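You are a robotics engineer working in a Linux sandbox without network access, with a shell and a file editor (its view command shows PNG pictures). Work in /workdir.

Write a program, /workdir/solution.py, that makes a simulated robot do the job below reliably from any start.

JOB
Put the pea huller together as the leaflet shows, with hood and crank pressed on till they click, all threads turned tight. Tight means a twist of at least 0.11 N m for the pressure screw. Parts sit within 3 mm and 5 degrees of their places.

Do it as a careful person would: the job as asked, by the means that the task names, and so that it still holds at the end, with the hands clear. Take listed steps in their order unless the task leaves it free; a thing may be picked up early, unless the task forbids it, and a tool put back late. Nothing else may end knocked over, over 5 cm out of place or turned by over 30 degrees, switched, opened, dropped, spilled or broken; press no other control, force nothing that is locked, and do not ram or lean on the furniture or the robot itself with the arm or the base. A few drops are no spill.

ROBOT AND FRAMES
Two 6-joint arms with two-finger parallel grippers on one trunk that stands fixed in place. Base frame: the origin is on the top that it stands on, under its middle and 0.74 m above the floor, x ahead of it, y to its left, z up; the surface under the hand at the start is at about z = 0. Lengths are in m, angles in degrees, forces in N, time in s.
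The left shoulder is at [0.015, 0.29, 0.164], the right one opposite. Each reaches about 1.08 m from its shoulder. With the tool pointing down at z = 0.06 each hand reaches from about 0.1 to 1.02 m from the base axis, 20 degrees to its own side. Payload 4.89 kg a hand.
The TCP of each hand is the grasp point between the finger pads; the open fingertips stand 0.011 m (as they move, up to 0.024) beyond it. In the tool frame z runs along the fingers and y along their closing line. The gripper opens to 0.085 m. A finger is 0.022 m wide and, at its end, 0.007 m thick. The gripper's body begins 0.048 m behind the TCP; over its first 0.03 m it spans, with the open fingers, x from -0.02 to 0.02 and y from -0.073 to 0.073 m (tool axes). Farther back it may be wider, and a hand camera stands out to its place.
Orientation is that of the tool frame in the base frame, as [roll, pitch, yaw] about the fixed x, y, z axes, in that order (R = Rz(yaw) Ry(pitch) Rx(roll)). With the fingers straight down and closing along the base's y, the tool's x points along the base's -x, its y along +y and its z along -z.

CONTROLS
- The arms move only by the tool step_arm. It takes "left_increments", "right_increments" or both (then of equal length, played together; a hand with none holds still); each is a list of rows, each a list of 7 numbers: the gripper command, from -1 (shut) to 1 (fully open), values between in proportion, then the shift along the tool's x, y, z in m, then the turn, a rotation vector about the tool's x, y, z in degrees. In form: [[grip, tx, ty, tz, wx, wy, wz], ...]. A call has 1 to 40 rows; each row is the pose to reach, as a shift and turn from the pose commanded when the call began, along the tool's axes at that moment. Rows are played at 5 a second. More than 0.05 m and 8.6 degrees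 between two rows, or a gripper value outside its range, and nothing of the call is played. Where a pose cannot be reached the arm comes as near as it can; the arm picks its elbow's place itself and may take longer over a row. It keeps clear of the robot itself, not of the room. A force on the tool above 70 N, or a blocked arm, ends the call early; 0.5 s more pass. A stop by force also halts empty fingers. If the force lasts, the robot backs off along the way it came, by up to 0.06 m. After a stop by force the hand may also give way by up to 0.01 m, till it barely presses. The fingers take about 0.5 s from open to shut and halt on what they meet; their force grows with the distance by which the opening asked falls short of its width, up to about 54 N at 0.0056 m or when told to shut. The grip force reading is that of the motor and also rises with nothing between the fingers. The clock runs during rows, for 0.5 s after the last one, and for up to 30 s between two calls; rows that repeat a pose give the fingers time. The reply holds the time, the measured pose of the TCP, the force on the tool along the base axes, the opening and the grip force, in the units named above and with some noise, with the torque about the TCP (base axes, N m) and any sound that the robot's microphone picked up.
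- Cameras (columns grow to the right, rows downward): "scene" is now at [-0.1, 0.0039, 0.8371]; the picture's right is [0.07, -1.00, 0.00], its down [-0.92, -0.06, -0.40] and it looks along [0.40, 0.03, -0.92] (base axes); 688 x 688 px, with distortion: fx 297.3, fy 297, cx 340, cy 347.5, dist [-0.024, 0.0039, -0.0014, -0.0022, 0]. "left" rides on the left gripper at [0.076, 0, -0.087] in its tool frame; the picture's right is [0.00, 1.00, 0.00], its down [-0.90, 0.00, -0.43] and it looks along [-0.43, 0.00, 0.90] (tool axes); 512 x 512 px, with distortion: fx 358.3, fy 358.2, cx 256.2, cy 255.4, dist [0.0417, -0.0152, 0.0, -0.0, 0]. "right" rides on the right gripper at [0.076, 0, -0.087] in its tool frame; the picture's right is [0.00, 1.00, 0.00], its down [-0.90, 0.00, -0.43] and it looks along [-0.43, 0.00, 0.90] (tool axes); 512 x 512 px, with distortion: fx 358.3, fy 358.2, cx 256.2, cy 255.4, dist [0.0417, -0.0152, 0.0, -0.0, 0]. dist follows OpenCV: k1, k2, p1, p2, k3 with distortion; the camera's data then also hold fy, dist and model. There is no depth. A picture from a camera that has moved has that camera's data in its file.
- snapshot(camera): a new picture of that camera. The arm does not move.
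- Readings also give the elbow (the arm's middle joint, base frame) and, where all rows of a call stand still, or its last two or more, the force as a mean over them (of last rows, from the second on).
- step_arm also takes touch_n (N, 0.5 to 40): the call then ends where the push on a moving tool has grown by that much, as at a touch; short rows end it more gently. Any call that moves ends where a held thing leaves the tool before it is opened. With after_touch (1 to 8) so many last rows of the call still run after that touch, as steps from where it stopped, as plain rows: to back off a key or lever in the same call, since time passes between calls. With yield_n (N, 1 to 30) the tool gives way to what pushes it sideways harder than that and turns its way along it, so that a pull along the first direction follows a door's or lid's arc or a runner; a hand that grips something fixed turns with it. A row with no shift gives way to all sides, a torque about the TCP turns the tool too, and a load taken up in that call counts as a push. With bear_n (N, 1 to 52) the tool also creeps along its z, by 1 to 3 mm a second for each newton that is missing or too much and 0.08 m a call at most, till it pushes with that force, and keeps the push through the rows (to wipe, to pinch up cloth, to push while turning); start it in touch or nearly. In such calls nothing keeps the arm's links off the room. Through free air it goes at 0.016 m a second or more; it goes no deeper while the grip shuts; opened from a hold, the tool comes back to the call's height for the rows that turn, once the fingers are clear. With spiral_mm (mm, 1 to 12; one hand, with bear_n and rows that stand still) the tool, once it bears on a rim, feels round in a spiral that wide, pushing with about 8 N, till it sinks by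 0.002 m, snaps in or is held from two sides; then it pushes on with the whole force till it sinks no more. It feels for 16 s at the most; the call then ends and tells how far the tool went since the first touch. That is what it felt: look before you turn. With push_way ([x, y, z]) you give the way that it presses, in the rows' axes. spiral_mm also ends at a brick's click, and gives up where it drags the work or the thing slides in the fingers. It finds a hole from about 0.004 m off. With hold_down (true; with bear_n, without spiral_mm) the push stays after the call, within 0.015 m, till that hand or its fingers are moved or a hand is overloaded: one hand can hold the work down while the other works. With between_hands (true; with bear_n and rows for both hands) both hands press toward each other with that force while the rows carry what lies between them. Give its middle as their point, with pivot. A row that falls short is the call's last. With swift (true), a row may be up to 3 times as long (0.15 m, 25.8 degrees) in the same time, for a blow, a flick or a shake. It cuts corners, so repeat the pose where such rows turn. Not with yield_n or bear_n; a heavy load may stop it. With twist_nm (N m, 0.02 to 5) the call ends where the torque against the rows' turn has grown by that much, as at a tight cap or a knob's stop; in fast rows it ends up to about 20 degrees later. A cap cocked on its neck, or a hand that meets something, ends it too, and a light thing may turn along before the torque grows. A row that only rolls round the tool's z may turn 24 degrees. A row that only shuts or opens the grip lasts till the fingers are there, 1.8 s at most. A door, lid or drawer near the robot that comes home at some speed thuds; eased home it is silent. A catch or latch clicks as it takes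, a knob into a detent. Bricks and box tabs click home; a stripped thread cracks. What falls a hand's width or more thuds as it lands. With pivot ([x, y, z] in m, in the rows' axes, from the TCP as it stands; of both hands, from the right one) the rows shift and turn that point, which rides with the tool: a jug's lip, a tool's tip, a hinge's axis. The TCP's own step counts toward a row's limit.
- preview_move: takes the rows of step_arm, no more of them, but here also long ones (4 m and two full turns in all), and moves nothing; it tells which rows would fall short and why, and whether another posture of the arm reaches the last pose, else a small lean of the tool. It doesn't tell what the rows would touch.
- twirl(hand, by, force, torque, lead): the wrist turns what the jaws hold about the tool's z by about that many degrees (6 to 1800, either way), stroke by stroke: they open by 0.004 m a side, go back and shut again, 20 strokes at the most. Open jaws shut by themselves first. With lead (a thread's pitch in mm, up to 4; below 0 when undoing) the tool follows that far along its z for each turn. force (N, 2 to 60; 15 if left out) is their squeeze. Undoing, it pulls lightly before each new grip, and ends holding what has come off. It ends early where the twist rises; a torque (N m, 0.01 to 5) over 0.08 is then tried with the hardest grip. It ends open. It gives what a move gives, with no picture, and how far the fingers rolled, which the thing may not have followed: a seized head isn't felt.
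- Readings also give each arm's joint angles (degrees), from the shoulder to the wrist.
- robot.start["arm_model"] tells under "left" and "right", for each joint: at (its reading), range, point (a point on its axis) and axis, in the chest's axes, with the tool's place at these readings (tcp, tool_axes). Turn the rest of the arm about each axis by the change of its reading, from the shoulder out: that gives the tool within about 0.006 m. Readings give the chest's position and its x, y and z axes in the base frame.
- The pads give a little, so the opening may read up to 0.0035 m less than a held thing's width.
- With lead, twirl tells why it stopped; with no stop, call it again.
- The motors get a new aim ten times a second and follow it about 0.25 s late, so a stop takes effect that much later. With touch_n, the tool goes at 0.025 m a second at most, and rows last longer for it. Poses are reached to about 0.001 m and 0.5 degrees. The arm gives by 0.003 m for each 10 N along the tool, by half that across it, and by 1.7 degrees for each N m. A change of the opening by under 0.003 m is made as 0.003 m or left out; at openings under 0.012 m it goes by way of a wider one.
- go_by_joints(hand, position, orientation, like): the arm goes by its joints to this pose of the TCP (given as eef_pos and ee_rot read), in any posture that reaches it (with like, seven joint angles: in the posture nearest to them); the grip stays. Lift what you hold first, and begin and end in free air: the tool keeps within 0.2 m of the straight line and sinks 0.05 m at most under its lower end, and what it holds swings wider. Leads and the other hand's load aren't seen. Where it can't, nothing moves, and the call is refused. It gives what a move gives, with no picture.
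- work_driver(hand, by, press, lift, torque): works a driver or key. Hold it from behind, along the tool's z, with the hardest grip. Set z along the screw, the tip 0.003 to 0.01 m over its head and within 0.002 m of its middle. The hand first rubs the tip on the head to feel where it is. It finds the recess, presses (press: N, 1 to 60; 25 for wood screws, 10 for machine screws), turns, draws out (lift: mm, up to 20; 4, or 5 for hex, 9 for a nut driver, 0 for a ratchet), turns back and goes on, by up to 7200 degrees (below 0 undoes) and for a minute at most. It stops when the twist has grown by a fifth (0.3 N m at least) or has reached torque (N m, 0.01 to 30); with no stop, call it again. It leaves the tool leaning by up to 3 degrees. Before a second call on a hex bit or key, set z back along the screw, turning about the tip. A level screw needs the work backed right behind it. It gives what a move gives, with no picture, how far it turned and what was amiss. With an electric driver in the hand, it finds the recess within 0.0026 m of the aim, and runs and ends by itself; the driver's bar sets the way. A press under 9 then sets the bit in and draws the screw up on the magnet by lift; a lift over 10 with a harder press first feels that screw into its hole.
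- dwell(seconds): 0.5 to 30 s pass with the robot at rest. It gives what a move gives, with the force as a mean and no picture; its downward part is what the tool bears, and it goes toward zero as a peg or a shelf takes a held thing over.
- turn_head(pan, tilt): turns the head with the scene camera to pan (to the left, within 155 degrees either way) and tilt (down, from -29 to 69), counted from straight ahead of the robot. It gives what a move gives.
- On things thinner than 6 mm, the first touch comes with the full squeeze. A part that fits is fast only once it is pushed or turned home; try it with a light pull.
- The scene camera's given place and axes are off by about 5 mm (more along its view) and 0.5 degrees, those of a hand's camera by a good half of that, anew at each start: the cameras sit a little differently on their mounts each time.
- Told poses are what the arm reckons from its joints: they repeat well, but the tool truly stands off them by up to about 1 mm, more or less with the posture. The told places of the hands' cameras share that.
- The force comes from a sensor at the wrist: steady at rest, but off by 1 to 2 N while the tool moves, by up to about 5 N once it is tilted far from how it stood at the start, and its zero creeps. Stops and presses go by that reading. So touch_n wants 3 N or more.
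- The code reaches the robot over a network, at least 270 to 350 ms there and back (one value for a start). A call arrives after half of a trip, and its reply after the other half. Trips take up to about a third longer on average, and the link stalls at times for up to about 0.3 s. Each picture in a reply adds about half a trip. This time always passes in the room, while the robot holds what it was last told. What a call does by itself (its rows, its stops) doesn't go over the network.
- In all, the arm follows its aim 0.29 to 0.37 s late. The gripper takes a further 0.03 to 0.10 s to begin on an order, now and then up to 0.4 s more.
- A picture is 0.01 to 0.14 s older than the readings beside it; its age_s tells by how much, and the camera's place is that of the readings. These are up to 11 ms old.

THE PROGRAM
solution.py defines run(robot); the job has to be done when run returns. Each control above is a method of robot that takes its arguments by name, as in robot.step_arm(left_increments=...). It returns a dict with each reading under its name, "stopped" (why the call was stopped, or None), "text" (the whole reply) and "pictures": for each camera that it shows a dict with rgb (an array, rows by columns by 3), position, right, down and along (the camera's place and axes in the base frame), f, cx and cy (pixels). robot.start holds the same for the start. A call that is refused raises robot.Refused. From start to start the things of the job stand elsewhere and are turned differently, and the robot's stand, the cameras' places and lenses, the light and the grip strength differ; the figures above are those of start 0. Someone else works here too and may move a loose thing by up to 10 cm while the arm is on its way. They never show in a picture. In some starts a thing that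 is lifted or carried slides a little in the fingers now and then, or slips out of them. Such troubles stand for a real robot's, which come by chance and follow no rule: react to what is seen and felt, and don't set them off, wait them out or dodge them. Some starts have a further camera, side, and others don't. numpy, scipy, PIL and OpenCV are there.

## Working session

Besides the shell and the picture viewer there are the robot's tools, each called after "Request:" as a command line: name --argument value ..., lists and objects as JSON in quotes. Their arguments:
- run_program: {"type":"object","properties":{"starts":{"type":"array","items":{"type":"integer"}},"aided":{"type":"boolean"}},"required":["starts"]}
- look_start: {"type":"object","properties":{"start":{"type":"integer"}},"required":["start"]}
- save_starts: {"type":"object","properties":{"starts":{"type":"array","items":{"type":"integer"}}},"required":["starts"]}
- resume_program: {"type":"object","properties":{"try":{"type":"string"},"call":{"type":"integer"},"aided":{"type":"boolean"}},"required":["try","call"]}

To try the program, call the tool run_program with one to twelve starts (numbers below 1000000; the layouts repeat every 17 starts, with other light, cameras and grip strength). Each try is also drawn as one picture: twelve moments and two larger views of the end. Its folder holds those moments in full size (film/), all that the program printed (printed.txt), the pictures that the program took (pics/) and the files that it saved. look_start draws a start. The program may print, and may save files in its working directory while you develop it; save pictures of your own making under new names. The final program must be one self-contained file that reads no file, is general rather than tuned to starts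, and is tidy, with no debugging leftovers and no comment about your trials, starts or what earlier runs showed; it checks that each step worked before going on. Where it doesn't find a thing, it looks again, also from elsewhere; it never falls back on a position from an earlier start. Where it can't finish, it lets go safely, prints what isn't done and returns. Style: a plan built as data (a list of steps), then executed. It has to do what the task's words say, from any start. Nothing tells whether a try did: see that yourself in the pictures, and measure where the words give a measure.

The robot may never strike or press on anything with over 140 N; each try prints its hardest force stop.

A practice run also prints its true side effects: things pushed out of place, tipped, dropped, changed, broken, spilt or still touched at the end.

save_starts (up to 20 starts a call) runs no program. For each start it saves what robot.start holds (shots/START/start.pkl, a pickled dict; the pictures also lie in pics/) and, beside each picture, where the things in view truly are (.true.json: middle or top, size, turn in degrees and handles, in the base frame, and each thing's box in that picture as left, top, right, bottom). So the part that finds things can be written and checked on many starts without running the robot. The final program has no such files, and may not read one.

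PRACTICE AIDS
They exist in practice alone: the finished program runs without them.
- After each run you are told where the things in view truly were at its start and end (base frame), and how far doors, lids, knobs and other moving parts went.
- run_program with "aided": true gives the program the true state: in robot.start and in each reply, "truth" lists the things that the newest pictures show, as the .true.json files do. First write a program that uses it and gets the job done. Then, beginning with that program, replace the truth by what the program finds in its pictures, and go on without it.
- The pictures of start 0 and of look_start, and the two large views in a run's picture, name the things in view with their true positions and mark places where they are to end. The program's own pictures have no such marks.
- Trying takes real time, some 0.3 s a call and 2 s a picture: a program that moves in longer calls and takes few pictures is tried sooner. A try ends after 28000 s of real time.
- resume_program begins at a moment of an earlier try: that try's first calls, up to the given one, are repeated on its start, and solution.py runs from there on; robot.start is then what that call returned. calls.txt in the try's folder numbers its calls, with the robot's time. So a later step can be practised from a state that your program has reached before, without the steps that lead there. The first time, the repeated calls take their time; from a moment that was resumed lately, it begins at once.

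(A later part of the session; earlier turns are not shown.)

```bash
cd /workdir && ls && wc -l src/* && cat build.sh && cat src/s1_geometry.py src/s2_shapes.py
```

```text
build.sh
dev
pics
runs
shots
solution.py
src
start0
tmp
  239 src/s1_geometry.py
  114 src/s2_shapes.py
  128 src/s3_vision.py
  200 src/s4_finding.py
  191 src/s5_arm.py
   79 src/s6_parts.py
  157 src/s7_scene.py
  369 src/s8_job.py
 1477 total
#!/bin/bash
cd /workdir
cat src/s[0-9]_*.py > tmp/clean.py
cat tmp/clean.py "$@" > solution.py
python3 -c "import solution" && echo built
"""Assembles the pea huller with two arms and their hand cameras.

Lengths are in mm and angles in degrees; only Arm and View speak the robot's metres.
"""
import re
from collections import Counter, namedtuple
from contextlib import suppress
from functools import cached_property, lru_cache
from itertools import product

import cv2
import numpy as np
from scipy.spatial import ConvexHull
from scipy.spatial.transform import Rotation


# ---------------------------------------------------------------- poses

def pose(x=0.0, y=0.0, z=0.0, yaw=0.0, pitch=0.0, roll=0.0):
    T = np.eye(4)
    T[:3, :3] = Rotation.from_euler("xyz", [roll, pitch, yaw], degrees=True).as_matrix()
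    T[:3, 3] = x, y, z
    return T


def twist(step):
    """The pose for a shift and a rotation vector."""
    T = np.eye(4)
    T[:3, :3] = Rotation.from_rotvec(step[3:], degrees=True).as_matrix()
    T[:3, 3] = step[:3]
    return T


def step_between(A, B):
    """The shift and rotation vector from A to B, in the axes of A."""
    D = inv(A) @ B
    return np.r_[D[:3, 3], Rotation.from_matrix(D[:3, :3]).as_rotvec(degrees=True)]


def apart(A, B):
    step = step_between(A, B)
    return norm(step[:3]), norm(step[3:])


def apply(T, points):
    return np.asarray(points) @ T[:3, :3].T + T[:3, 3]


def unit(v):
    return v / np.maximum(norm(v, axis=-1, keepdims=True), 1e-12)


def wrap(angle):
    return (angle + 180) % 360 - 180


def bearing(v):
    return np.degrees(np.arctan2(v[..., 1], v[..., 0]))


def tilt(T):
    """How far a tool is from pointing straight down."""
    return np.degrees(np.arccos(np.clip(-T[..., 2, 2], -1, 1)))


def at_height(T, z):
    return pose(z=z - T[2, 3]) @ T


def tool(x, y, z, look=0.0, lean=0.0):
    """A tool pointing down, its camera facing the bearing `look`; `lean` tips the fingers that way."""
    return pose(x, y, z, look, -lean) @ DOWN


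def least(gaps):
    """The smallest of some gaps; it takes no more of them once one is closed."""
    smallest = np.inf
    for gap in gaps:
        smallest = min(smallest, gap)
        if smallest <= 0:
            break
    return smallest


inv, norm = np.linalg.inv, np.linalg.norm
DOWN = np.diag([-1.0, 1.0, -1.0, 1.0])
DIRECTIONS = np.array([pose(yaw=137.5 * k, pitch=np.degrees(np.arcsin(k / 100)))[:3, 0] for k in range(-100, 101)])
QUARTER_TURNS = [twist(np.r_[0, 0, 0, turn]) for turn in Rotation.create_group("O").as_rotvec(degrees=True)]


# ---------------------------------------------------------------- bodies

class Solid:
    """A convex body of one material between two polygons with equally many corners."""

    def __init__(self, lower, upper, material):
        a, b = np.array(lower, float), np.array(upper, float)
        a2, b2 = np.roll(a, -1, 0), np.roll(b, -1, 0)
        self.material, self.corners = material, np.vstack([a, b])
        normals = unit(np.vstack([np.cross(b2 - a, b - a2), np.cross(a, a2).sum(0), np.cross(b, b2).sum(0)]))
        anchors = np.vstack([a, a[0], b[0]])
        normals *= np.sign(np.sum(normals * (anchors - self.corners.mean(0)), 1))[:, None]
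        self.normals, self.offsets = normals, np.sum(normals * anchors, 1)
        side, each = normals[:-2], np.ones((len(a), 1))
        self.edges = (np.vstack([a, b, a]), np.vstack([a2, b2, b]), np.vstack([side, side, side]),
                      np.vstack([each * normals[-2], each * normals[-1], np.roll(side, 1, 0)]))

    def distance(self, points):
        return (points @ self.normals.T - self.offsets).max(1)

    def entry(self, eye, rays):
        """After how many of their lengths the rays from `eye` meet the body; infinite where they miss it."""
        rate = rays @ self.normals.T
        t = (self.offsets - self.normals @ eye) / np.where(np.abs(rate) < 1e-9, 1e-9, rate)
        near = np.where(rate < 0, t, 0).max(1)
        return np.where(near < np.where(rate >= 0, t, np.inf).min(1), near, np.inf)


def rectangle(x0, x1, y0, y1, z):
    return [(x0, y0, z), (x1, y0, z), (x1, y1, z), (x0, y1, z)]


def rounded(x, y, radius, z):
    signs = (1, 1), (-1, 1), (-1, -1), (1, -1)
    return [(sx * (x - radius) + radius * np.cos(a), sy * (y - radius) + radius * np.sin(a), z)
            for quarter, (sx, sy) in enumerate(signs) for a in (quarter + np.linspace(0, 1, 4)) * np.pi / 2]


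def circle(centre, axis, radius, corners=24):
    a = np.arange(corners) * 2 * np.pi / corners
    return centre + np.roll(np.c_[0 * a, np.cos(a), np.sin(a)], axis, 1) * radius * 1.005


def box(x0, x1, y0, y1, z0, z1, material):
    return Solid(rectangle(x0, x1, y0, y1, z0), rectangle(x0, x1, y0, y1, z1), material)


def rod(centre, axis, radius, start, end, material, end_radius=None):
    way = np.eye(3)[axis]
    return Solid(circle(centre + start * way, axis, radius), circle(centre + end * way, axis, end_radius or radius),
                 material)


class Shape:
    """A union of solids, with points along its edges and along flat marks such as holes."""

    def __init__(self, solids, marks=(), spacing=1.5):
        self.solids = solids
        edges = [solid.edges for solid in solids]
        for loop, normal in marks:
            normals = np.tile(np.array(normal, float), (len(loop), 1))
            edges.append((np.array(loop, float), np.roll(loop, -1, 0), normals, normals))
        start, end, left, right = (np.vstack(column) for column in zip(*edges))
        length = norm(end - start, axis=1)
        count = np.ceil(length / spacing).astype(int).clip(1)
        edge = np.repeat(np.arange(len(start)), count)
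        share = (np.arange(len(edge)) - (np.cumsum(count) - count)[edge] + 0.5) / count[edge]
        points, left, right = start[edge] + (end - start)[edge] * share[:, None], left[edge], right[edge]
        flat = np.all(left == right, 1)
        sharp = flat | (np.sum(left * right, 1) < 0.8)
        ways = left - right, right - left, left + right
        a, b, c = (self.distance(points + 0.1 * unit(way))[:, None] < 0 for way in ways)
        keep = ~(sharp & ~flat & ((a != b) & ~c)[:, 0]) & ~(a & b & c)[:, 0]
        self.outward = unit(np.where(c & a, ways[1], np.where(c & b, ways[0], ways[2])))[keep]
        self.points, self.left, self.right, self.sharp = points[keep], left[keep], right[keep], sharp[keep]
        self.along = ((end - start) / count[:, None])[edge][keep]
        self.corners = np.vstack([solid.corners for solid in solids])
        self.centre = (self.corners.min(0) + self.corners.max(0)) / 2
        self.radius = norm(self.corners - self.centre, axis=1).max()

    def distance(self, points):
        return np.min([solid.distance(points) for solid in self.solids], axis=0)

    def hides(self, eye, points):
        return np.any([solid.entry(eye, points - eye) < 1 for solid in self.solids], axis=0)

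    @cached_property
    def skin(self):
        """Points spread evenly over the surface, with their normals and materials."""
        hulls = [ConvexHull(solid.corners) for solid in self.solids]
        a, b, c = np.vstack([hull.points[hull.simplices] for hull in hulls]).transpose(1, 0, 2)
        normals = np.vstack([hull.equations[:, :3] for hull in hulls])
        materials = np.repeat([solid.material for solid in self.solids], [len(hull.simplices) for hull in hulls])
        area, k = np.cumsum(norm(np.cross(b - a, c - a), axis=1)), np.arange(400) + 0.5
        face = np.searchsorted(area, area[-1] * k / len(k))
        u, v = np.sqrt(k * 0.7549 % 1)[:, None], (k * 0.5698 % 1)[:, None]
        points = a[face] * (1 - u) + b[face] * u * (1 - v) + c[face] * u * v
        bare = self.distance(points + 0.3 * normals[face]) > 0
        return points[bare], normals[face][bare], materials[face][bare]

    @cached_property
    def material(self):
        """The material that covers most of it."""
        return Counter(self.skin[2]).most_common(1)[0][0]

    @cached_property
    def bulk(self):
        """The middle of what is made of that material."""
        corners = np.vstack([solid.corners for solid in self.solids if solid.material == self.material])
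        return (corners.min(0) + corners.max(0)) / 2

    @cached_property
    def exposure(self):
        """For each of the DIRECTIONS: which points of the skin the shape itself leaves in sight."""
        points, normals, _ = self.skin
        return np.array([~self.hides(self.centre + 300 * way, points + 0.3 * normals) for way in DIRECTIONS])

    def heights(self, T):
        z = apply(T, self.corners)[:, 2]
        return z.min(), z.max()

    def mismatch(self, A, B):
        """How far the shape at A sticks out of the shape at B."""
        return self.distance(apply(inv(B) @ A, self.points)).max()

    def outline(self, eye):
        """Indices of the edge points that show from `eye`."""
        a, b = (np.sum((eye - self.points) * normals, 1) > 0 for normals in (self.left, self.right))
        index = np.flatnonzero((a != b) | (self.sharp & a))
        return index[~self.hides(eye, self.points[index] + 0.2 * self.outward[index])]


def hidden(eye, points, bodies):
    """Which points one of the (shape, pose) pairs hides from `eye`."""
    out = np.zeros(len(points), bool)
    for shape, T in bodies:
        out[~out] = shape.hides(apply(inv(T), eye), apply(inv(T), points[~out]))
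    return out


def clearance(shape, T, bodies, enough=30.0):
    """The gap between a shape at T and the nearest of the (shape, pose) pairs."""
    gap = enough
    for other, U in bodies:
        M = inv(U) @ T
        if norm(apply(M, shape.centre) - other.centre) < shape.radius + other.radius + gap:
            gap = min(gap, other.distance(apply(M, shape.points[::2])).min(),
                      shape.distance(apply(inv(M), other.points[::3])).min())
    return gap


# ---------------------------------------------------------------- the things

BOTH = 1, -1
UP = 0, 0, 1


def frame_shape():
    """Its origin lies on the table midway between the slots; x points away from the pan."""
    solids = [box(-127.4, 45, -74.8, 74.8, 0, 7.5, "teal"), box(-16, -12, -51, 51, 7.5, 54, "teal"),
              box(-123.2, -119.4, -51.5, 51.5, 7.5, 13.3, "teal")]
    marks = []
    for s in BOTH:
        solids += [box(-23.8, 23.8, s * 51, s * 63, 7.5, 74.2, "teal"), rod((-34, s * 57, 0), 2, 10.5, 66, 85.8, "teal"),
                   box(-119.4, -30.2, s * 47.6, s * 51.5, 7.5, 13.3, "teal")]
        for t in BOTH:
            solids += [box(t * 6.5, t * 23.8, s * 51, s * 63, 74.2, 132, "teal"),
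                       Solid(rectangle(t * 6.5, t * 23.8, s * 51, s * 63, 132),
                             rectangle(t * 8, t * 22.3, s * 52.5, s * 61.5, 135.8), "teal")]
        marks += [(circle((-34, s * 57, 85.8), 2, 4, 16), UP)]
        marks += [(circle((x, s * 64.2, 8), 2, 5, 16), UP) for x in (-114.8, 35.8)]
    return Shape(solids, marks)


def pan_shape():
    (a, b), (c, d) = ([rounded(x - inset, y - inset, 7.7 - inset, z) for inset in (0, 1.4)]
                      for x, y, z in ((49.5, 45.7, 2.3), (50.1, 46.1, 35.5)))
    walls = [Solid([a[k], a[k - 1], b[k - 1], b[k]], [c[k], c[k - 1], d[k - 1], d[k]], "steel") for k in range(len(a))]
    floor, handle = Solid(rounded(45, 41.2, 3.2, 0), a, "steel"), box(-87.4, -49, -8.6, 8.6, 23.8, 32.7, "black")
    return Shape([*walls, floor, handle])


def chute_shape():
    solids = [box(-56, 14.8, -44, 44, 20, 21.8, "steel"), box(-56, 8, -6, 6, 21.8, 37.7, "steel"),
              box(-56, -54, -45.8, 45.8, 0, 20, "steel")]
    for s in BOTH:
        solids += [box(-56, 7.7, s * 43.6, s * 45.8, 20, 38, "steel"), box(-7, 7, s * 44, s * 64, 18, 21.8, "steel"),
                   rod((0, s * 57, 0), 2, 3.8, 0, 18, "steel")]
    return Shape(solids)


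def hood_shape():
    solids, marks = [box(-28, 28, -70, 70, 20.6, 26.1, "cream")], []
    for s in BOTH:
        solids += [box(s * 25.5, s * 28, -70, 70, 0, 20.6, "cream")]
        solids += [box(s * 13, s * 25.5, t * near, t * far, z, 20.6, "cream")
                   for t in BOTH for near, far, z in ((64, 70, 0), (51, 64, 7.8))]
        marks += [(circle((0, s * 57, z), 2, 4.3, 16), (0, 0, way)) for z, way in ((26.1, 1), (20.6, -1))]
    return Shape(solids, marks)


def roller_shape(material, stub_end):
    return Shape([rod((0, 0, 0), 1, 5.8, stub_end, 65.1, "steel"), rod((0, 0, 0), 1, 9, -48.8, 48.8, "steel"),
                  rod((0, 0, 0), 1, 15, -44.6, 44.6, material)])


SHAPES = {
    "frame": frame_shape(),
    "pan": pan_shape(),
    "white roller": roller_shape("white", -89.4),
    "black roller": roller_shape("black", -65.1),
    "block": Shape([box(-6.1, 6.1, -6.8, 6.8, 0, 29.5, "brass")]
                   + [box(-11, 11, s * 6.8, s * 10.4, 3.2, 29.5, "brass") for s in BOTH], spacing=1),
    "chute": chute_shape(),
    "hood": hood_shape(),
    "screw": Shape([rod((0, 0, 0), 2, 3.7, 0, 17, "steel"), rod((0, 0, 0), 2, 12.7, 17, 28, "red", 12.2)], spacing=1),
    "crank": Shape([rod((0, 0, 0), 1, 10, -23.8, 0, "teal"), box(0, 62, -23.8, -16.2, -6.1, 6.1, "teal"),
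                    rod((55, 0, 0), 1, 10, -69.4, -25.8, "wood")], [(circle((0, 0, 0), 1, 5.5, 16), (0, 1, 0))]),
    "roller rest": Shape([box(-58, 58, -85, 85, 0, 8, "wood")]
                         + [box(x - 2, x + 2, -33, 33, 8, 13, "wood") for x in (-47, -18, 18, 47)]),
    "screw holder": Shape([box(-50, 50, -20, 20, 0, 17, "wood")], [(circle((s * 27.5, 0, 17), 2, 4.5, 16), UP) for s in BOTH]),
    "leaflet": Shape([Solid(rectangle(0, 193, -210, 210, 0), rectangle(172, 176, -210, 210, 265), "white")], spacing=5),
}

SHOULDERS = {"left": np.array([60.0, 420.0]), "right": np.array([60.0, -420.0])}
ROBOT = Shape([rod((*xy, 0), 2, 75, 0, 230, "other") for xy in SHOULDERS.values()]
              + [rod((0, 0, 0), 2, 58, 0, 25, "other"), box(-40, 73, -29, 29, 0, 110, "other"),
                 rod((-35, 0, 0), 2, 45, 0, 500, "other")], spacing=8)
WALL = Shape([box(0, 100, -1500, 1500, 0, 1000, "other")], spacing=100)
UPPER_ARM = Shape([rod((0, 0, 0), 1, 64, -80, 80, "other"), rod((0, 0, 0), 2, 58, 0, 490, "other")], spacing=20)


# ---------------------------------------------------------------- the hand

CAMERA = pose(76.4, 0, -86.6, yaw=90, roll=-25.5)
PALM = Shape([box(28, 101, -20, 20, -121, -79, "other"), box(-55, -30, -16, 16, -121, -83, "other"),
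              rod((0, 0, 0), 2, 39, -190, -97, "other"), rod((0, 0, 0), 2, 50, -290, -190, "other")], spacing=4)


def fingertip(opening):
    """How far the fingertips stand beyond the TCP."""
    return np.sqrt(57.15 ** 2 - (opening / 2 - 6) ** 2) - 32.9


@lru_cache(maxsize=None)
def fingers_shape(opening):
    """The two fingers and their links in the tool frame."""
    def plate(half, *corners):
        return [Solid(*([(x, s * y, z) for y, z in corners] for x in (-half, half)), "other") for s in BOTH]

    def link(half, a, b, radius):
        way = unit(b - a) * radius
        across = way[::-1] * (1, -1)
        return plate(half, a - way + across, b + way + across, b + way - across, a - way - across)

    y, z = opening / 2, fingertip(opening)
    knuckle = np.array([y + 6.7, z - 44.5])
    swing = np.arcsin((y - 6) / 57.15) + np.radians(57.2)
    elbow = np.array([30.6, -83.9]) + 31.7 * np.array([np.sin(swing), np.cos(swing)])
    return Shape(plate(11, (y, z), (y + 7.2, z), (y + 7.2, z - 37.5), (y, z - 37.5))
                 + plate(8, (y + 7, z - 5), (y + 13, z - 18), (y + 16, z - 38), (y + 31, z - 52), (y + 1, z - 50))
                 + link(18, np.array([12.7, -77.4]), knuckle, 6) + link(14, elbow, knuckle + (17.9, -6.5), 6)
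                 + link(14, np.array([30.6, -83.9]), elbow, 8) + [box(-19, 19, -22, 22, -100, -64, "other")], spacing=3)
```

```bash
cd /workdir && cat src/s3_vision.py src/s4_finding.py
```

```text
# ---------------------------------------------------------------- pictures

OPPONENTS = np.float32([[0.33, 0.34, 0.33], [1, -1, 0], [0, 0.8, -0.8]])


class View:
    """A picture of a hand camera, with the place of that camera and the parts of the arm that may show in it."""

    def __init__(self, picture, arm):
        self.arm, self.hand, self.rgb = arm, arm.T.copy(), picture["rgb"]
        self.hand[:3, :3] = Rotation.from_matrix(
            np.c_[picture["right"], picture["down"], picture["along"]] @ CAMERA[:3, :3].T).as_matrix()
        self.focal = np.array([picture["f"], picture.get("fy", picture["f"])])
        self.middle = np.array([picture["cx"], picture["cy"]])
        self.distortion = np.array(picture.get("dist", np.zeros(5)), float)
        self.own = [(fingers_shape(round(arm.opening)), self.hand), (UPPER_ARM, arm.links(self.hand)[0])]

    @property
    def T(self):
        return self.hand @ self.arm.mount

    @property
    def tone(self):
        """Brightness, red against green and green against blue."""
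        return cv2.transform(cv2.GaussianBlur(self.rgb.astype(np.float32) + 12, (0, 0), 0.7), OPPONENTS)

    def project(self, points):
        C = apply(inv(self.T), points)
        x, y = np.moveaxis((C[..., :2] / np.maximum(C[..., 2:], 1)).clip(-2, 2), -1, 0)
        k1, k2, p1, p2, k3 = self.distortion
        r = np.minimum(x * x + y * y, 3)
        gain = 1 + r * (k1 + r * (k2 + r * k3))
        return np.stack([x * gain + 2 * p1 * x * y + p2 * (r + 2 * x * x),
                         y * gain + 2 * p2 * x * y + p1 * (r + 2 * y * y)], -1) * self.focal + self.middle

    def shows(self, points, others=()):
        """Which points are in the picture and hidden neither by the arm nor by the (shape, pose) pairs."""
        uv = self.project(points)
        seen = np.all((uv > 4) & (uv < np.array(self.rgb.shape[1::-1]) - (5, 26)), 1) & (apply(inv(self.T), points)[:, 2] > 20)
        seen[seen] = ~hidden(self.T[:3, 3], points[seen], [*self.own, *others])
        return seen


Edges = namedtuple("Edges", "points gradient pixels offset contrast length")


def find_edges(shape, T, view, tone, reach, others):
    """For each edge point that shows: how far off, in pixels, the nearest edge of the picture lies."""
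    index = shape.outline(apply(inv(T), view.T[:3, 3]))
    index = index[view.shows(apply(T, shape.points[index] + 0.7 * shape.outward[index]), others)]
    if len(index) == 0:
        return Edges(*np.zeros((2, 0, 3)), np.zeros((0, 2)), *np.zeros((3, 0)))
    points = apply(T, shape.points[index])
    uv = view.project(points)
    along = view.project(apply(T, shape.points[index] + shape.along[index])) - uv
    length, along = norm(along, axis=1), unit(along)
    across = along[:, ::-1] * (1, -1)
    steps = np.arange(-reach - 1.5, reach + 1.75, 0.5)
    grid = uv[:, None] + steps[:, None] * across[:, None]
    profile = sum(cv2.remap(tone, np.float32(grid + k * along[:, None]), None, cv2.INTER_LINEAR,
                            borderMode=cv2.BORDER_REPLICATE) for k in (-1.5, 0, 1.5)) / 3
    slope = norm(profile[:, 2:] - profile[:, :-2], axis=2) / profile[..., :1].mean(1)
    before, middle, after, steps = slope[:, :-2], slope[:, 1:-1], slope[:, 2:], steps[2:-2]
    peaks = middle * ((middle >= before) & (middle > after))
    best = np.arange(len(uv)), np.argmax(np.sqrt(peaks) * np.exp(-0.5 * (steps / reach) ** 2), 1)
    fraction = (before - after)[best] / np.minimum((before - 2 * middle + after)[best], -1e-6)
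    gradient = np.stack([np.sum((view.project(points + 0.01 * way) - uv) * across, 1) / 0.01 for way in np.eye(3)], 1)
    return Edges(points, gradient, uv, steps[best[1]] + 0.25 * fraction.clip(-1, 1), peaks[best], np.minimum(length, 3) / 3)


def levers(axes, edges):
    """How the edge points move across their edges for each component of a twist in `axes`."""
    gradient = edges.gradient @ axes[:3, :3]
    return np.c_[gradient, np.radians(np.cross(apply(inv(axes), edges.points), gradient))]


def solve(J, edges, reach, slack, so_far):
    """A robust least-squares step; `slack` is how far each unknown is expected to stray in all."""
    offset = np.concatenate([e.offset for e in edges])
    trust = np.concatenate([np.minimum(e.contrast / 0.08, 1) ** 2 * e.length for e in edges])
    stiffness, step = np.maximum(slack, 1e-4) ** -2.0, np.zeros(len(slack))
    for _ in range(8):
        weight = trust / (1 + ((offset - J @ step) / (0.3 * reach)) ** 2)
        step = np.linalg.solve(J.T @ (J * weight[:, None]) + np.diag(stiffness), J.T @ (weight * offset) - stiffness * so_far)
    return step


def agreement(edges):
    """The share of the outline that lies on an edge of the picture."""
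    hits = sum(np.sum(e.length * (np.abs(e.offset) < 1.2) * np.minimum(e.contrast / 0.04, 1)) for e in edges)
    return hits / max(sum(np.sum(e.length) for e in edges), 10)


def support(edges):
    """How much of the pictures' strong edges the outline accounts for, counting each spot once."""
    cells = {}
    for k, e in enumerate(edges):
        for (u, v), hit in zip(e.pixels // 4, (np.abs(e.offset) < 1.2) * np.minimum(e.contrast / 0.15, 1)):
            cells[k, u, v] = max(cells.get((k, u, v), 0), hit)
    return sum(cells.values())


ON_TABLE, FREE = (20, 20, 0, 0, 0, 20), (20,) * 6


def fit(shape, T, views, slack=ON_TABLE, axes=None, others=(), reaches=(6, 4, 3, 2, 2)):
    """Moves a shape, by a twist in `axes`, onto the edges in the views. Returns its pose and those edges."""
    axes = pose(*apply(T, shape.centre)) if axes is None else axes
    local, total, tones = inv(axes) @ T, np.zeros(6), [view.tone for view in views]
    for reach in reaches:
        edges = [find_edges(shape, axes @ local, view, tone, reach, others) for view, tone in zip(views, tones)]
        step = solve(np.vstack([levers(axes, e) for e in edges]), edges, reach, np.array(slack, float), total)
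        axes, total = axes @ twist(step), total + step
    return axes @ local, edges


def calibrate(arm, T, views):
    """Finds the frame's pose and the camera's place on the hand together."""
    slack, total = np.array([20, 20, 0, 0, 0, 20, 3, 3, 4, 0.5, 0.5, 0.5]), np.zeros(12)
    tones = [view.tone for view in views]
    for reach in 8, 6, 4, 3, 2, 2, 1.5:
        edges = [find_edges(SHAPES["frame"], T, view, tone, reach, ()) for view, tone in zip(views, tones)]
        J = np.vstack([np.c_[levers(T, e), -levers(view.T, e)] for view, e in zip(views, edges)])
        step = solve(J, edges, reach, slack, total)
        T, arm.mount, total = T @ twist(step[:6]), arm.mount @ twist(step[6:]), total + step
    return T, agreement(edges)


# ---------------------------------------------------------------- finding things by their colours

# Mean and spread of each material against the table: brightness, redness and yellowness, as logarithms.
COLOURS = {
    "table": [((0.0, 0.0, 0.0), (0.2, 0.04, 0.025))],
    "teal": [((-0.15, -0.84, 0.42), (0.3, 0.1, 0.07))],
    "steel": [((0.3, -0.34, 0.07), (0.3, 0.04, 0.025))],
    "black": [((-0.64, -0.31, 0.02), (0.25, 0.045, 0.025))],
    "white": [((0.6, -0.32, 0.06), (0.28, 0.04, 0.025))],
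    "cream": [((0.55, -0.28, 0.11), (0.28, 0.04, 0.025))],
    "wood": [((0.22, -0.16, 0.14), (0.25, 0.04, 0.025))],
    "brass": [((-0.08, -0.11, 0.5), (0.35, 0.07, 0.09)), ((-0.96, 0.28, 0.34), (0.3, 0.1, 0.13))],
    "red": [((-0.16, 0.56, -0.57), (0.3, 0.15, 0.1))],
}
MATERIALS = list(COLOURS)
HUES = np.float32([[0.33, 0.34, 0.33], [1, -1, 0], [-0.75, 1.55, -0.8]])


class Rays:
    """A view at half size as rays from the camera, with the hue of each and the spot where it meets the table."""

    def __init__(self, view):
        self.view, self.eye = view, view.T[:3, 3]
        rgb = cv2.pyrDown(view.rgb.astype(np.float32))
        self.size, self.glaring = rgb.shape[:2], rgb.min(2).ravel() > 235
        self.hue = np.log(rgb + 8).reshape(-1, 3) @ HUES.T
        pixels = 2.0 * np.mgrid[:self.size[1], :self.size[0]].T.reshape(-1, 1, 2)
        lens = np.c_[np.diag(np.r_[view.focal, 1])[:, :2], np.r_[view.middle, 1]]
        flat = cv2.undistortPoints(pixels, lens, view.distortion)[:, 0]
        self.rays = unit(np.c_[flat, np.ones(len(flat))]) @ view.T[:3, :3].T
        self.depth = self.eye[2] / np.maximum(-self.rays[:, 2], 0.1)
        self.ground = (self.eye + self.rays * self.depth[:, None])[:, :2]

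    def render(self, bodies):
        """The distance and the material that each ray meets first; -1 stands for one that is not known."""
        depth, material = self.depth.copy(), np.zeros(len(self.rays), int)
        for shape, T in [*bodies, *self.view.own, (ROBOT, np.eye(4))]:
            eye, rays = apply(inv(T), self.eye), self.rays @ T[:3, :3]
            for solid in shape.solids:
                middle = unit(solid.corners.mean(0) - eye)
                widest = (unit(solid.corners - eye) @ middle).min()
                near = np.flatnonzero(rays @ middle >= (widest if widest > 0 else -1))
                entry = solid.entry(eye, rays[near])
                first = entry < depth[near]
                depth[near[first]] = entry[first]
                plain = solid.material in COLOURS and shape is not SHAPES["leaflet"]
                material[near[first]] = MATERIALS.index(solid.material) if plain else -1
        return depth, material

    def matches(self):
        """For each material and ray: near 1 where no other material suits the hue better."""
        hue = self.hue - self.view.arm.table_hue
        odds = np.float32([np.max([(1 + np.sum(((hue - mean) / spread) ** 2, 1) / 4) ** -3.5 / np.prod(spread)
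                                   for mean, spread in blends], 0) for blends in COLOURS.values()])
        match = np.sqrt(odds / np.maximum(odds.max(0), 1))
        match[:, self.glaring] = [[name in ("steel", "white", "cream")] for name in MATERIALS]
        return match


def measure_table(arm, views):
    """Sets the table's hue for an arm's camera; returns spots of the table that the views show."""
    views = [Rays(view) for view in views]
    arm.table_hue = np.median(np.vstack([v.hue[np.abs(v.ground).max(1) < 450] for v in views]), 0)
    bare = [cv2.erode(np.uint8(v.matches()[0].reshape(v.size) > 0.9), np.ones((5, 5))).ravel() > 0 for v in views]
    return np.vstack([v.ground[mask] for v, mask in zip(views, bare)])


class Evidence(Rays):
    """What a view shows of each material beyond the things that are known."""

    def __init__(self, view, bodies, table):
        super().__init__(view)
        self.depth, material = self.render(bodies)
        off_table = (material == 0) & np.any((self.ground < table[0]) | (self.ground > table[1]), 1)
        unknown = np.uint8((material < 0) | off_table).reshape(self.size)
        unknown[0] = unknown[-12:] = unknown[:, [0, -1]] = 1
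        self.known = cv2.dilate(unknown, np.ones((5, 5))).ravel() == 0
        match = self.matches()
        self.gain = (match - np.take_along_axis(match, material.clip(0)[None], 0)) * self.known

    def weigh(self, shape, poses):
        """For each pose: the share of the surface that shows, and that share weighed by its evidence."""
        points, normals, names = shape.skin
        eyes = np.einsum("nij,ni->nj", poses[:, :3, :3], self.eye - poses[:, :3, 3])
        sight, up = np.float32(eyes[:, None] - points), np.float32(poses[:, 2, :3])
        distance = np.sqrt(np.einsum("npi,npi->np", sight, sight))
        facing = np.einsum("npi,pi->np", sight, np.float32(normals)).clip(0) / distance
        mirrors_table = 2 * facing * (up @ normals.T) < np.einsum("npi,ni->np", sight, up) / distance
        facing *= shape.exposure[np.argmax((eyes - shape.centre) @ DIRECTIONS.T, 1)]
        places = points @ poses[:, :3, :3].transpose(0, 2, 1) + poses[:, None, :3, 3]
        facing /= (1 - places[..., 2] / self.eye[2]).clip(0.5, 1) ** 2
        uv = (self.view.project(places) / 2 + 0.5).astype(int).clip(0, np.array(self.size[::-1]) - 1)
        ray = uv[..., 1] * self.size[1] + uv[..., 0]
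        gain = self.gain[[MATERIALS.index(name) for name in names], ray]
        excused = mirrors_table & (names == "steel") & (gain < 0.2)
        weight = facing * (self.known[ray] & (distance < self.depth[ray] + 6) & ~excused)
        return np.array([weight.mean(1), (weight * gain).mean(1)])

    def guesses(self, shape, stances, count, rng):
        """Poses that put a point of the shape on a ray which shows its material."""
        points, _, names = shape.skin
        gain = cv2.erode(self.gain[MATERIALS.index(shape.material)].reshape(self.size), np.ones((2, 2))).ravel()
        chance = gain.clip(0) ** 2 * np.minimum(self.depth, 600) ** 2 + 1e-9
        ray = rng.choice(len(chance), count, p=chance / chance.sum())
        poses = rng.choice(stances or [np.eye(4)], count)
        turns = rng.normal(size=(count, 4)) * ((0, 0, 1, 1) if stances else 1)
        poses[:, :3, :3] = Rotation.from_quat(turns).as_matrix() @ poses[:, :3, :3]
        lever = np.einsum("nij,nj->ni", poses[:, :3, :3], rng.choice(points[names == shape.material], count))
        if stances:
            depth = (self.eye[2] - lever[:, 2] - poses[:, 2, 3]) / np.maximum(-self.rays[ray, 2], 0.1)
        else:
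            depth = self.depth[ray] - 150 * rng.uniform(size=count) ** 2
        poses[:, :3, 3] = self.eye + self.rays[ray] * depth[:, None] - lever
        return poses


class Sighting(namedtuple("Sighting", "T aloft agreement support colour share doubt")):
    """A pose, with how well the edges and the colours bear it out and how much of each it accounts for."""

    @property
    def convincing(self):
        return self.agreement > 0.55 and self.colour > 0.25


class Search:
    """Looks for one shape in some views, among the things that are known."""

    def __init__(self, shape, views, bodies, table):
        self.shape, self.bodies, self.rng = shape, bodies, np.random.default_rng(0)
        self.evidence = [Evidence(view, bodies, table) for view in views]

    def weigh(self, poses):
        return sum(e.weigh(self.shape, poses) for e in self.evidence)

    def refine(self, T, aloft=False, doubt=None):
        """Fits a pose to the edges in the three views that show most of it. Unlikely poses carry a doubt."""
        best = sorted(self.evidence, key=lambda e: -e.weigh(self.shape, T[None])[0, 0] / norm(e.eye - T[:3, 3]))
        T, edges = fit(self.shape, T, [e.view for e in best[:3]], FREE if aloft else ON_TABLE, others=self.bodies)
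        shown, gain = self.weigh(T[None])[:, 0]
        if doubt is None:
            sunk = min(clearance(self.shape, T, self.bodies, 0), self.shape.heights(T)[0]) < -4
            doubt = 0.15 * aloft + 0.75 * sunk
        return Sighting(T, aloft, agreement(edges), support(edges), gain / max(shown, 0.05), gain, doubt)

    def distinct(self, poses, count):
        """The best poses that are not much alike."""
        shape, chosen = self.shape, []
        gap, turns, moments = 0.3 * shape.radius, poses[:, :3, :3], np.cov(shape.corners.T)
        spreads = (turns @ moments @ turns.transpose(0, 2, 1)).reshape(-1, 9)
        marks = np.c_[poses[:, :3] @ np.r_[shape.centre, 1], 2 * spreads / shape.radius, 2 * gap * turns[:, 2]]
        for k in np.argsort(-self.weigh(poses)[1]):
            if len(chosen) < count and np.all(norm(marks[chosen] - marks[k], axis=1) > gap):
                chosen.append(k)
        return poses[chosen]

    def roughly(self, stances, around, within):
        """Poses that suit the colours: in one of the stances or, with none given, anywhere."""
        shape, centre = self.shape, np.r_[self.shape.centre, 1]
        poses = np.vstack([e.guesses(shape, stances, 2400 // len(self.evidence), self.rng) for e in self.evidence])
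        if around is not None:
            gaps = norm(poses[:, :2] @ centre - around[:2], axis=1)
            poses = poses[gaps <= max(within, gaps.min())]
        stride = np.sign(ON_TABLE if stances else FREE) * np.repeat([0.3 * shape.radius, 0.3], 3)
        for count, scale in (40, 1), (30, 0.7), (20, 0.5), (12, 0.3), (10, 0.2), (8, 0.1):
            poses = np.repeat(self.distinct(poses, count), 20, 0)
            steps = self.rng.normal(size=(len(poses), 6)) * stride * scale
            steps[::20] = 0
            centres = poses[:, :3] @ centre + steps[:, :3]
            poses[:, :3, :3] = Rotation.from_rotvec(steps[:, 3:]).as_matrix() @ poses[:, :3, :3]
            poses[:, :3, 3] = centres - poses[:, :3, :3] @ centre[:3]
        return [(T, not stances) for T in self.distinct(poses, 6)]

    def variants(self, sighting, stances, aloft):
        """Poses that are easily mistaken for a sighting: a little shifted, or turned another way about its bulk."""
        T, bulk = sighting.T, self.shape.bulk
        poses = [(pose(7 * np.cos(a), 7 * np.sin(a)) @ T, sighting.aloft) for a in np.radians(range(0, 360, 60))]
        heading = bearing(T[:2, np.argmin(np.abs(T[2, :3]))])
        for stance, yaw in product(stances, range(0, 360, 90)):
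            poses.append((pose(*apply(T, bulk)[:2], 0, heading + yaw) @ pose(*-apply(stance, bulk)[:2]) @ stance, False))
        poses += [(T @ pose(*bulk) @ turn @ pose(*-bulk), True) for turn in QUARTER_TURNS if aloft]
        shares = self.weigh(np.array([T for T, _ in poses]))[1]
        return [variant for variant, share in zip(poses, shares) if share > 0.6 * shares.max()]

    def find(self, stances, aloft=False, around=None, within=60, known=()):
        """The likeliest pose in one of the stances or, with `aloft`, in any; `known` sightings compete too."""
        poses = self.roughly(stances, around, within) + (self.roughly((), around, within) if aloft else [])
        found = [*known, *(self.refine(*guess) for guess in poses)]
        best = self.best(found)
        for _ in range(3):
            found += [self.refine(*variant) for variant in self.variants(best, stances, aloft)]
            last, best = best, self.best(found)
            if self.shape.mismatch(best.T, last.T) < 2:
                break
        return best

    def best(self, sightings):
        edges, colours = np.max([(s.support, s.share) for s in sightings], 0).clip(1e-6)
        return max(sightings, key=lambda s: s.agreement + s.support / edges + s.share / colours - s.doubt)
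```

```bash
cd /workdir && cat src/s5_arm.py src/s6_parts.py
```

```text
# ---------------------------------------------------------------- the arms

class Trouble(Exception):
    """A move or a check that did not go as planned."""


def line(A, B, pace=40.0):
    step = step_between(A, B)
    count = int(max(norm(step[:3]) / pace, norm(step[3:]) / 7.5)) + 1
    return [A @ twist(step * k / count) for k in range(1, count + 1)]


class Arm:
    WRIST, OFFSET, WIDEST = 242, 134, 85

    def __init__(self, robot, side, sounds):
        self.robot, self.side, self.sounds = robot, side, sounds
        self.sign, self.shoulder = 1 if side == "left" else -1, SHOULDERS[side]
        self.parking = tool(-270, self.sign * 780, 380, self.sign * 140)
        self.mount, self.table_hue, self.frame = CAMERA, None, None
        self.read(robot.start)
        self.aim, self.asked_opening, self.holding = self.T, self.opening, 0

    def call(self, control, **arguments):
        try:
            reply = getattr(self.robot, control)(**arguments)
        except self.robot.Refused as refusal:
            raise Trouble(f"{control} was refused: {refusal}") from refusal
        self.sounds += re.findall(r"snap|click|pop", " ".join(re.findall(r"heard:.*", reply["text"])))
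        return reply

    def read(self, reply):
        side = self.side
        self.T = pose(*np.array(reply[side + "_eef_pos"]) * 1000, *reply[side + "_ee_rot"][::-1])
        self.opening = reply[side + "_gripper_width"] * 1000
        self.text, self.stopped = reply["text"], reply.get("stopped") or ""

    # -------- moves

    def rows(self, path):
        rows, last = [], np.zeros(3)
        for T in path:
            step = step_between(self.aim, T)
            last = min(step[3:], step[3:] - 360 * unit(step[3:]), key=lambda turn: norm(turn - last))
            rows.append([min(2 * self.asked_opening / self.WIDEST - 1, 1.0), *(step[:3] / 1000), *last])
        return {self.side + "_increments": np.array(rows).tolist()}

    def play(self, path, **options):
        """One call of step_arm; keeps track of the pose that is commanded and of what the fingers hold."""
        self.read(self.call("step_arm", **self.rows(path), **options))
        gap, turn = apart(path[-1], self.T)
        on_track = not (options or self.stopped) and gap < 1.5 and turn < 1
        self.aim = path[-1] @ twist(0.3 * step_between(path[-1], self.T)) if on_track else self.T
        if self.holding and (self.opening < self.holding - 4 or "left the tool" in self.stopped):
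            self.holding = 0
            raise Trouble("it slipped out of the fingers")
        if self.stopped and "as was asked" not in self.stopped:
            raise Trouble(f"the {self.side} arm was stopped: {self.stopped}")

    def follow(self, path):
        """Moves through free air."""
        for first in range(0, len(path), 20):
            stretch = path[first:first + 20]
            self.play(line(self.aim, stretch[0])[:-1] + stretch)

    def settle(self, T, within):
        for _ in range(2):
            if max(apart(self.T, T) * np.array([1, 1.5])) > within:
                self.follow(line(self.aim, T) + [T])
        if max(apart(self.T, T)) > 4:
            raise Trouble(f"the {self.side} arm fell short of a pose")

    def go(self, T, pace=40.0, within=1.5):
        self.follow(line(self.aim, T, pace) + [T])
        self.settle(T, within)

    def travel(self, T, height, within=1.5):
        self.follow(self.route(T, height))
        self.settle(T, within)

    def park(self):
        if apart(self.T, self.parking)[0] > 10:
            self.travel(self.parking, 330, within=4)

    def feel(self, T, force, pace=3.0):
        """Moves towards T till something resists twice at the same place. Returns the way left to T."""
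        last = None
        for _ in range(6):
            self.play(line(self.aim, T, pace)[:40], touch_n=force)
            if self.stopped and last is not None and apart(last, self.T)[0] < 0.8 or apart(self.T, T)[0] < 1:
                break
            last = self.T
        return apart(self.T, T)[0]

    def bear(self, way, force):
        """Pushes on the spot along a direction of the base frame."""
        self.play([self.aim] * 6, bear_n=force, push_way=(way @ self.aim[:3, :3]).tolist())

    def grip(self, opening):
        self.asked_opening, self.holding = opening, 0
        self.play([self.aim] * 3)

    def grasp(self, width):
        self.grip(0)
        if abs(self.opening - width) > 3:
            raise Trouble(f"the fingers closed to {self.opening:.0f} mm instead of {width:.0f} mm")
        self.holding = max(self.opening, 1)

    def let_go(self, opening):
        self.grip(opening)
        self.go(self.T @ pose(z=-45), pace=15, within=4)

    def twirl(self, torque, lead):
        """Turns a screw in; tells whether its twist rose to the torque."""
        self.read(self.call("twirl", hand=self.side, by=1440, force=15, torque=torque, lead=lead))
        self.aim, self.asked_opening, self.holding = self.T, self.opening, 0
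        return "rose to the torque" in self.text

    def look(self):
        return View(self.call("snapshot", camera=self.side)["pictures"][self.side], self)

    # -------- what it can reach

    def posture(self, T):
        """For tool poses: the wrist's distance from the shoulder, the arm's heading and the wrist's roll."""
        wrist = T[..., :2, 3] - self.WRIST * T[..., :2, 2] - self.shoulder
        reach = norm(wrist, axis=-1)
        heading = bearing(wrist) + self.sign * np.degrees(np.arcsin(np.minimum(self.OFFSET / reach, 1)))
        look = bearing(np.stack([T[..., 1, 1] - T[..., 0, 0], -T[..., 0, 1] - T[..., 1, 0]], -1))
        return reach, heading, wrap(look - heading)

    def links(self, T):
        """For a tool pose: the pose of the upper arm and the middles of the three wrist housings."""
        base = pose(*self.shoulder, 164, self.posture(T)[1]) @ pose(y=-self.sign * 138)
        third = T[:3, 3] - self.WRIST * T[:3, 2]
        second = third - 100 * unit(np.cross(T[:3, 2], base[:3, 1]))
        first = second + self.sign * 127 * base[:3, 1]
        ahead, _, up = apply(inv(base), first)
        span = np.hypot(ahead, up)
        bend = np.arccos(min((425 ** 2 - 392 ** 2 + span ** 2) / (2 * 425 * span), 1))
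        return base @ pose(pitch=np.degrees(np.arctan2(ahead, up) - bend)), np.array([first, second, third])

    def room(self, T, opening, bodies):
        """The gap between the hand at T and the nearest body; negative where hand or wrist would touch the table."""
        fingers, wrist, radii = fingers_shape(round(opening)), self.links(T)[1], np.array([84, 64, 64])
        if fingers.heights(T)[0] < 1.2 or PALM.heights(T)[0] < 8 or np.any(wrist[:, 2] < radii + 5):
            return -1
        gaps = [np.min(shape.distance(apply(inv(U), wrist)) - radii) for shape, U in bodies if shape is not ROBOT]
        return min(clearance(fingers, T, bodies), clearance(PALM, T, bodies) - 5, *gaps)

    def effort(self, T):
        """For tool poses: 0 where they are upright and easy, more near the arm's limits and infinite beyond."""
        reach, _, roll = self.posture(T)
        nearest = np.interp(T[..., 2, 3], (20, 120), (235, 190))
        strain = np.max([(300 - reach) / (300 - nearest), (reach - 750) / 110, (np.abs(roll) - 140) / 31], 0).clip(0)
        return np.where((strain > 1) | (tilt(T) > 66), np.inf, 2 * strain + tilt(T) / 15 + np.abs(roll) / 400)

    def route(self, T, height):
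        """Up, round the shoulder at a height that is free, and down to T; the tool swings round upright."""
        ends = [at_height(end, max(end[2, 3], height)) for end in (self.aim, T)]
        states = []
        for end in ends:
            _, heading, roll = self.posture(end)
            spoke = end[:2, 3] - self.shoulder
            lean = step_between(tool(0, 0, 0, heading + roll), end)[3:]
            states.append(np.r_[norm(spoke), end[2, 3], bearing(spoke), heading + roll, lean])
        share = np.linspace(0, 1, 200)
        radius, z, angle, look, *lean = (states[0] + share[:, None] * (states[1] - states[0])).T
        lean = np.array(lean) * (1 - min(abs(look[-1] - look[0]) / 120, 1) * np.sin(np.pi * share))
        ahead = np.maximum(np.interp(share, (0, 1), (self.aim[0, 3], T[0, 3])), 380) - self.shoulder[0]
        way = np.c_[np.cos(np.radians(angle)), np.sin(np.radians(angle))]
        places = np.c_[self.shoulder + way * np.minimum(radius, ahead / np.maximum(way[:, 0], 1e-3))[:, None], z]
        turns = np.c_[look, np.transpose(lean)]
        rows = np.max([norm(np.diff(places, axis=0), axis=1) / 40, norm(np.diff(turns, axis=0), axis=1) / 7,
                       np.abs(np.diff(angle)) / 7], axis=0)
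        rows = np.r_[0, np.cumsum(rows + 1e-6)]
        marks = np.linspace(0, rows[-1], int(rows[-1]) + 2)[1:]
        samples = np.transpose([np.interp(marks, rows, column) for column in np.c_[places, turns].T])
        across = [tool(*s[:4]) @ twist(np.r_[0, 0, 0, s[4:]]) for s in samples]
        return line(self.aim, ends[0]) + across + line(ends[1], T)

    def can_reach(self, poses, height):
        """Whether the arm can travel to the first of the poses and go on through the others."""
        path = self.route(poses[0], height)
        picks = np.unique(np.linspace(0, len(path) - 1, 24).round().astype(int))
        try:
            return "fall short" not in self.call("preview_move", **self.rows([path[k] for k in picks] + poses[1:]))["text"]
        except Trouble:
            return False


# ---------------------------------------------------------------- how the parts lie and how they are held

Grip = namedtuple("Grip", "T width cost")
Kind = namedtuple("Kind", "grips stances twins")
X, Y, Z = pose(yaw=90), pose(), pose(roll=90)
MAKESHIFT = 3  # Grips that cost this much are too rough to fit a part with; they only bring it to the table.


def pinch(point, axis, width, depth, cost=0.0):
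    """Grips from all sides that close along an axis of a part, the fingertips `depth` beyond a point of it."""
    return [Grip(pose(*point) @ axis @ pose(pitch=angle) @ pose(yaw=yaw) @ pose(x, 0, z - fingertip(width)), width, cost + extra)
            for angle in range(0, 360, 15) for yaw in (0, 180) for x, z, extra in ((0, depth, 0), (7, 3.5, 4), (-7, 3.5, 4))]


def lying(kind, pitch=0, roll=0, z=0):
    T = pose(pitch=pitch, roll=roll)
    return pose(z=z - SHAPES[kind].heights(T)[0]) @ T


def kind_of(kind, grips, stances, twins=(pose(),)):
    """Stances are pitch, roll and height, each with the number of regrips that it is away from upright."""
    return Kind(grips, [(lying(kind, *stance), regrips) for stance, regrips in stances.items()], np.array(twins))


HALF_TURN = pose(), pose(yaw=180)
ROLLS = [pose(pitch=angle) for angle in range(0, 360, 15)]
ROLLER_GRIPS = (pinch((0, 0, 0), X, 30, 7.5) + pinch((0, 25, 0), X, 30, 7.5, 2) + pinch((0, -25, 0), X, 30, 7.5, 2)
                + pinch((0, 62, 0), X, 11.6, 6, MAKESHIFT + 3))
PAN_WALLS = [grip for x, y, yaw in ((49, 0, -90), (0, 45, 0), (0, -45, 180))
             for grip in pinch((x, y, 28), pose(yaw=yaw, roll=-3), 1.4, 7, MAKESHIFT)]
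ROLLER_STANCES = {(0, 0, 8): np.inf, (0, 0): 0}
KINDS = {kind: kind_of(kind, *traits) for kind, traits in {
    "pan": (pinch((-71, 0, 28), Y, 17.2, 12) + pinch((-71, 0, 28), Z, 8.9, 8, 1) + PAN_WALLS,
            {(0, 0): 0, (90, 0): 1, (0, 90): 2, (0, -90): 2, (0, 180): 2}),
    "white roller": (ROLLER_GRIPS + pinch((0, -63, 0), X, 11.6, 6, MAKESHIFT), ROLLER_STANCES, ROLLS),
    "black roller": (ROLLER_GRIPS, ROLLER_STANCES, [roll @ turn for roll in ROLLS for turn in HALF_TURN]),
    "block": (pinch((0, 0, 22), Y, 20.8, 7) + pinch((0, 0, 14), Y, 20.8, 6, 1) + pinch((0, 0, 20), X, 22, 7, 1)
              + pinch((0, 0, 14.7), Z, 29.5, 5, 2), {(0, 0): 0, (0, 90): 1, (90, 0): 1, (0, 180): 2}, HALF_TURN),
    "chute": (pinch((-24, 0, 30), Y, 12, 6.5) + pinch((-24, 0, 30), X, 64, 6, 2) + pinch((0, 57, 8), Y, 7.6, 6, 3)
              + pinch((0, -57, 8), Y, 7.6, 6, 3), {(0, 0): 0, (-90, 0): 1, (0, 180): 2}),
    "hood": (pinch((0, 0, 17), X, 56, 9) + pinch((0, 0, 11), X, 56, 7, 1) + pinch((0, 30, 13), X, 56, 7, 2)
             + pinch((20, 0, 13), Z, 26.1, 9, 2), {(0, 0): 0, (0, 90): 1, (90, 0): 2, (0, 180): 2}, HALF_TURN),
    "screw": (pinch((0, 0, 23), X, 25.4, 7.5) + pinch((0, 0, 3.5), X, 7.4, 4, MAKESHIFT),
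              {(0, 0): 0, (62, 0): 1, (90, 0): 1, (180, 0): 2}, [pose(yaw=angle) for angle in range(0, 360, 20)]),
    "crank": (pinch((55, -50, 0), X, 20, 6) + pinch((55, -50, 0), Z, 20, 6) + pinch((30, -20, 0), Y, 7.6, 5, 3),
              {(0, 0): 0, (0, 180): 0}),
}.items()}
STOCK = ("leaflet", "hood", "pan", "black roller", "white roller", "roller rest", "chute", "crank", "screw holder",
         "block", "block", "screw", "screw")


def stances_of(kind):
    return [T for T, _ in KINDS[kind].stances] if kind in KINDS else [pose()]


@lru_cache(maxsize=None)
def straddles(kind, index, spread):
    """Whether the fingers, opened by `spread`, can come round a part and close on it without touching it elsewhere."""
    grip, part = KINDS[kind].grips[index], [(SHAPES[kind], np.eye(4))]
    return clearance(PALM, grip.T, part) > 3 and all(
        clearance(fingers_shape(round(grip.width + gap)), grip.T @ pose(z=z), part) > least
        for gap, z, least in ((3, 0, 0.3), (spread, 0, 1), (spread, -20, 1)))


class Thing:
    """Something on the table. One that does not lie in a stance is `aloft`, and keeps the views that showed it."""

    def __init__(self, kind, sighting, views=()):
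        self.kind, self.shape, self.T, self.aloft = kind, SHAPES[kind], sighting.T, sighting.aloft
        self.views, self.step = list(views), None

    @property
    def centre(self):
        return apply(self.T, self.shape.centre)

    def fit(self, step, frame):
        self.step, self.T = step, frame @ step.settled
```

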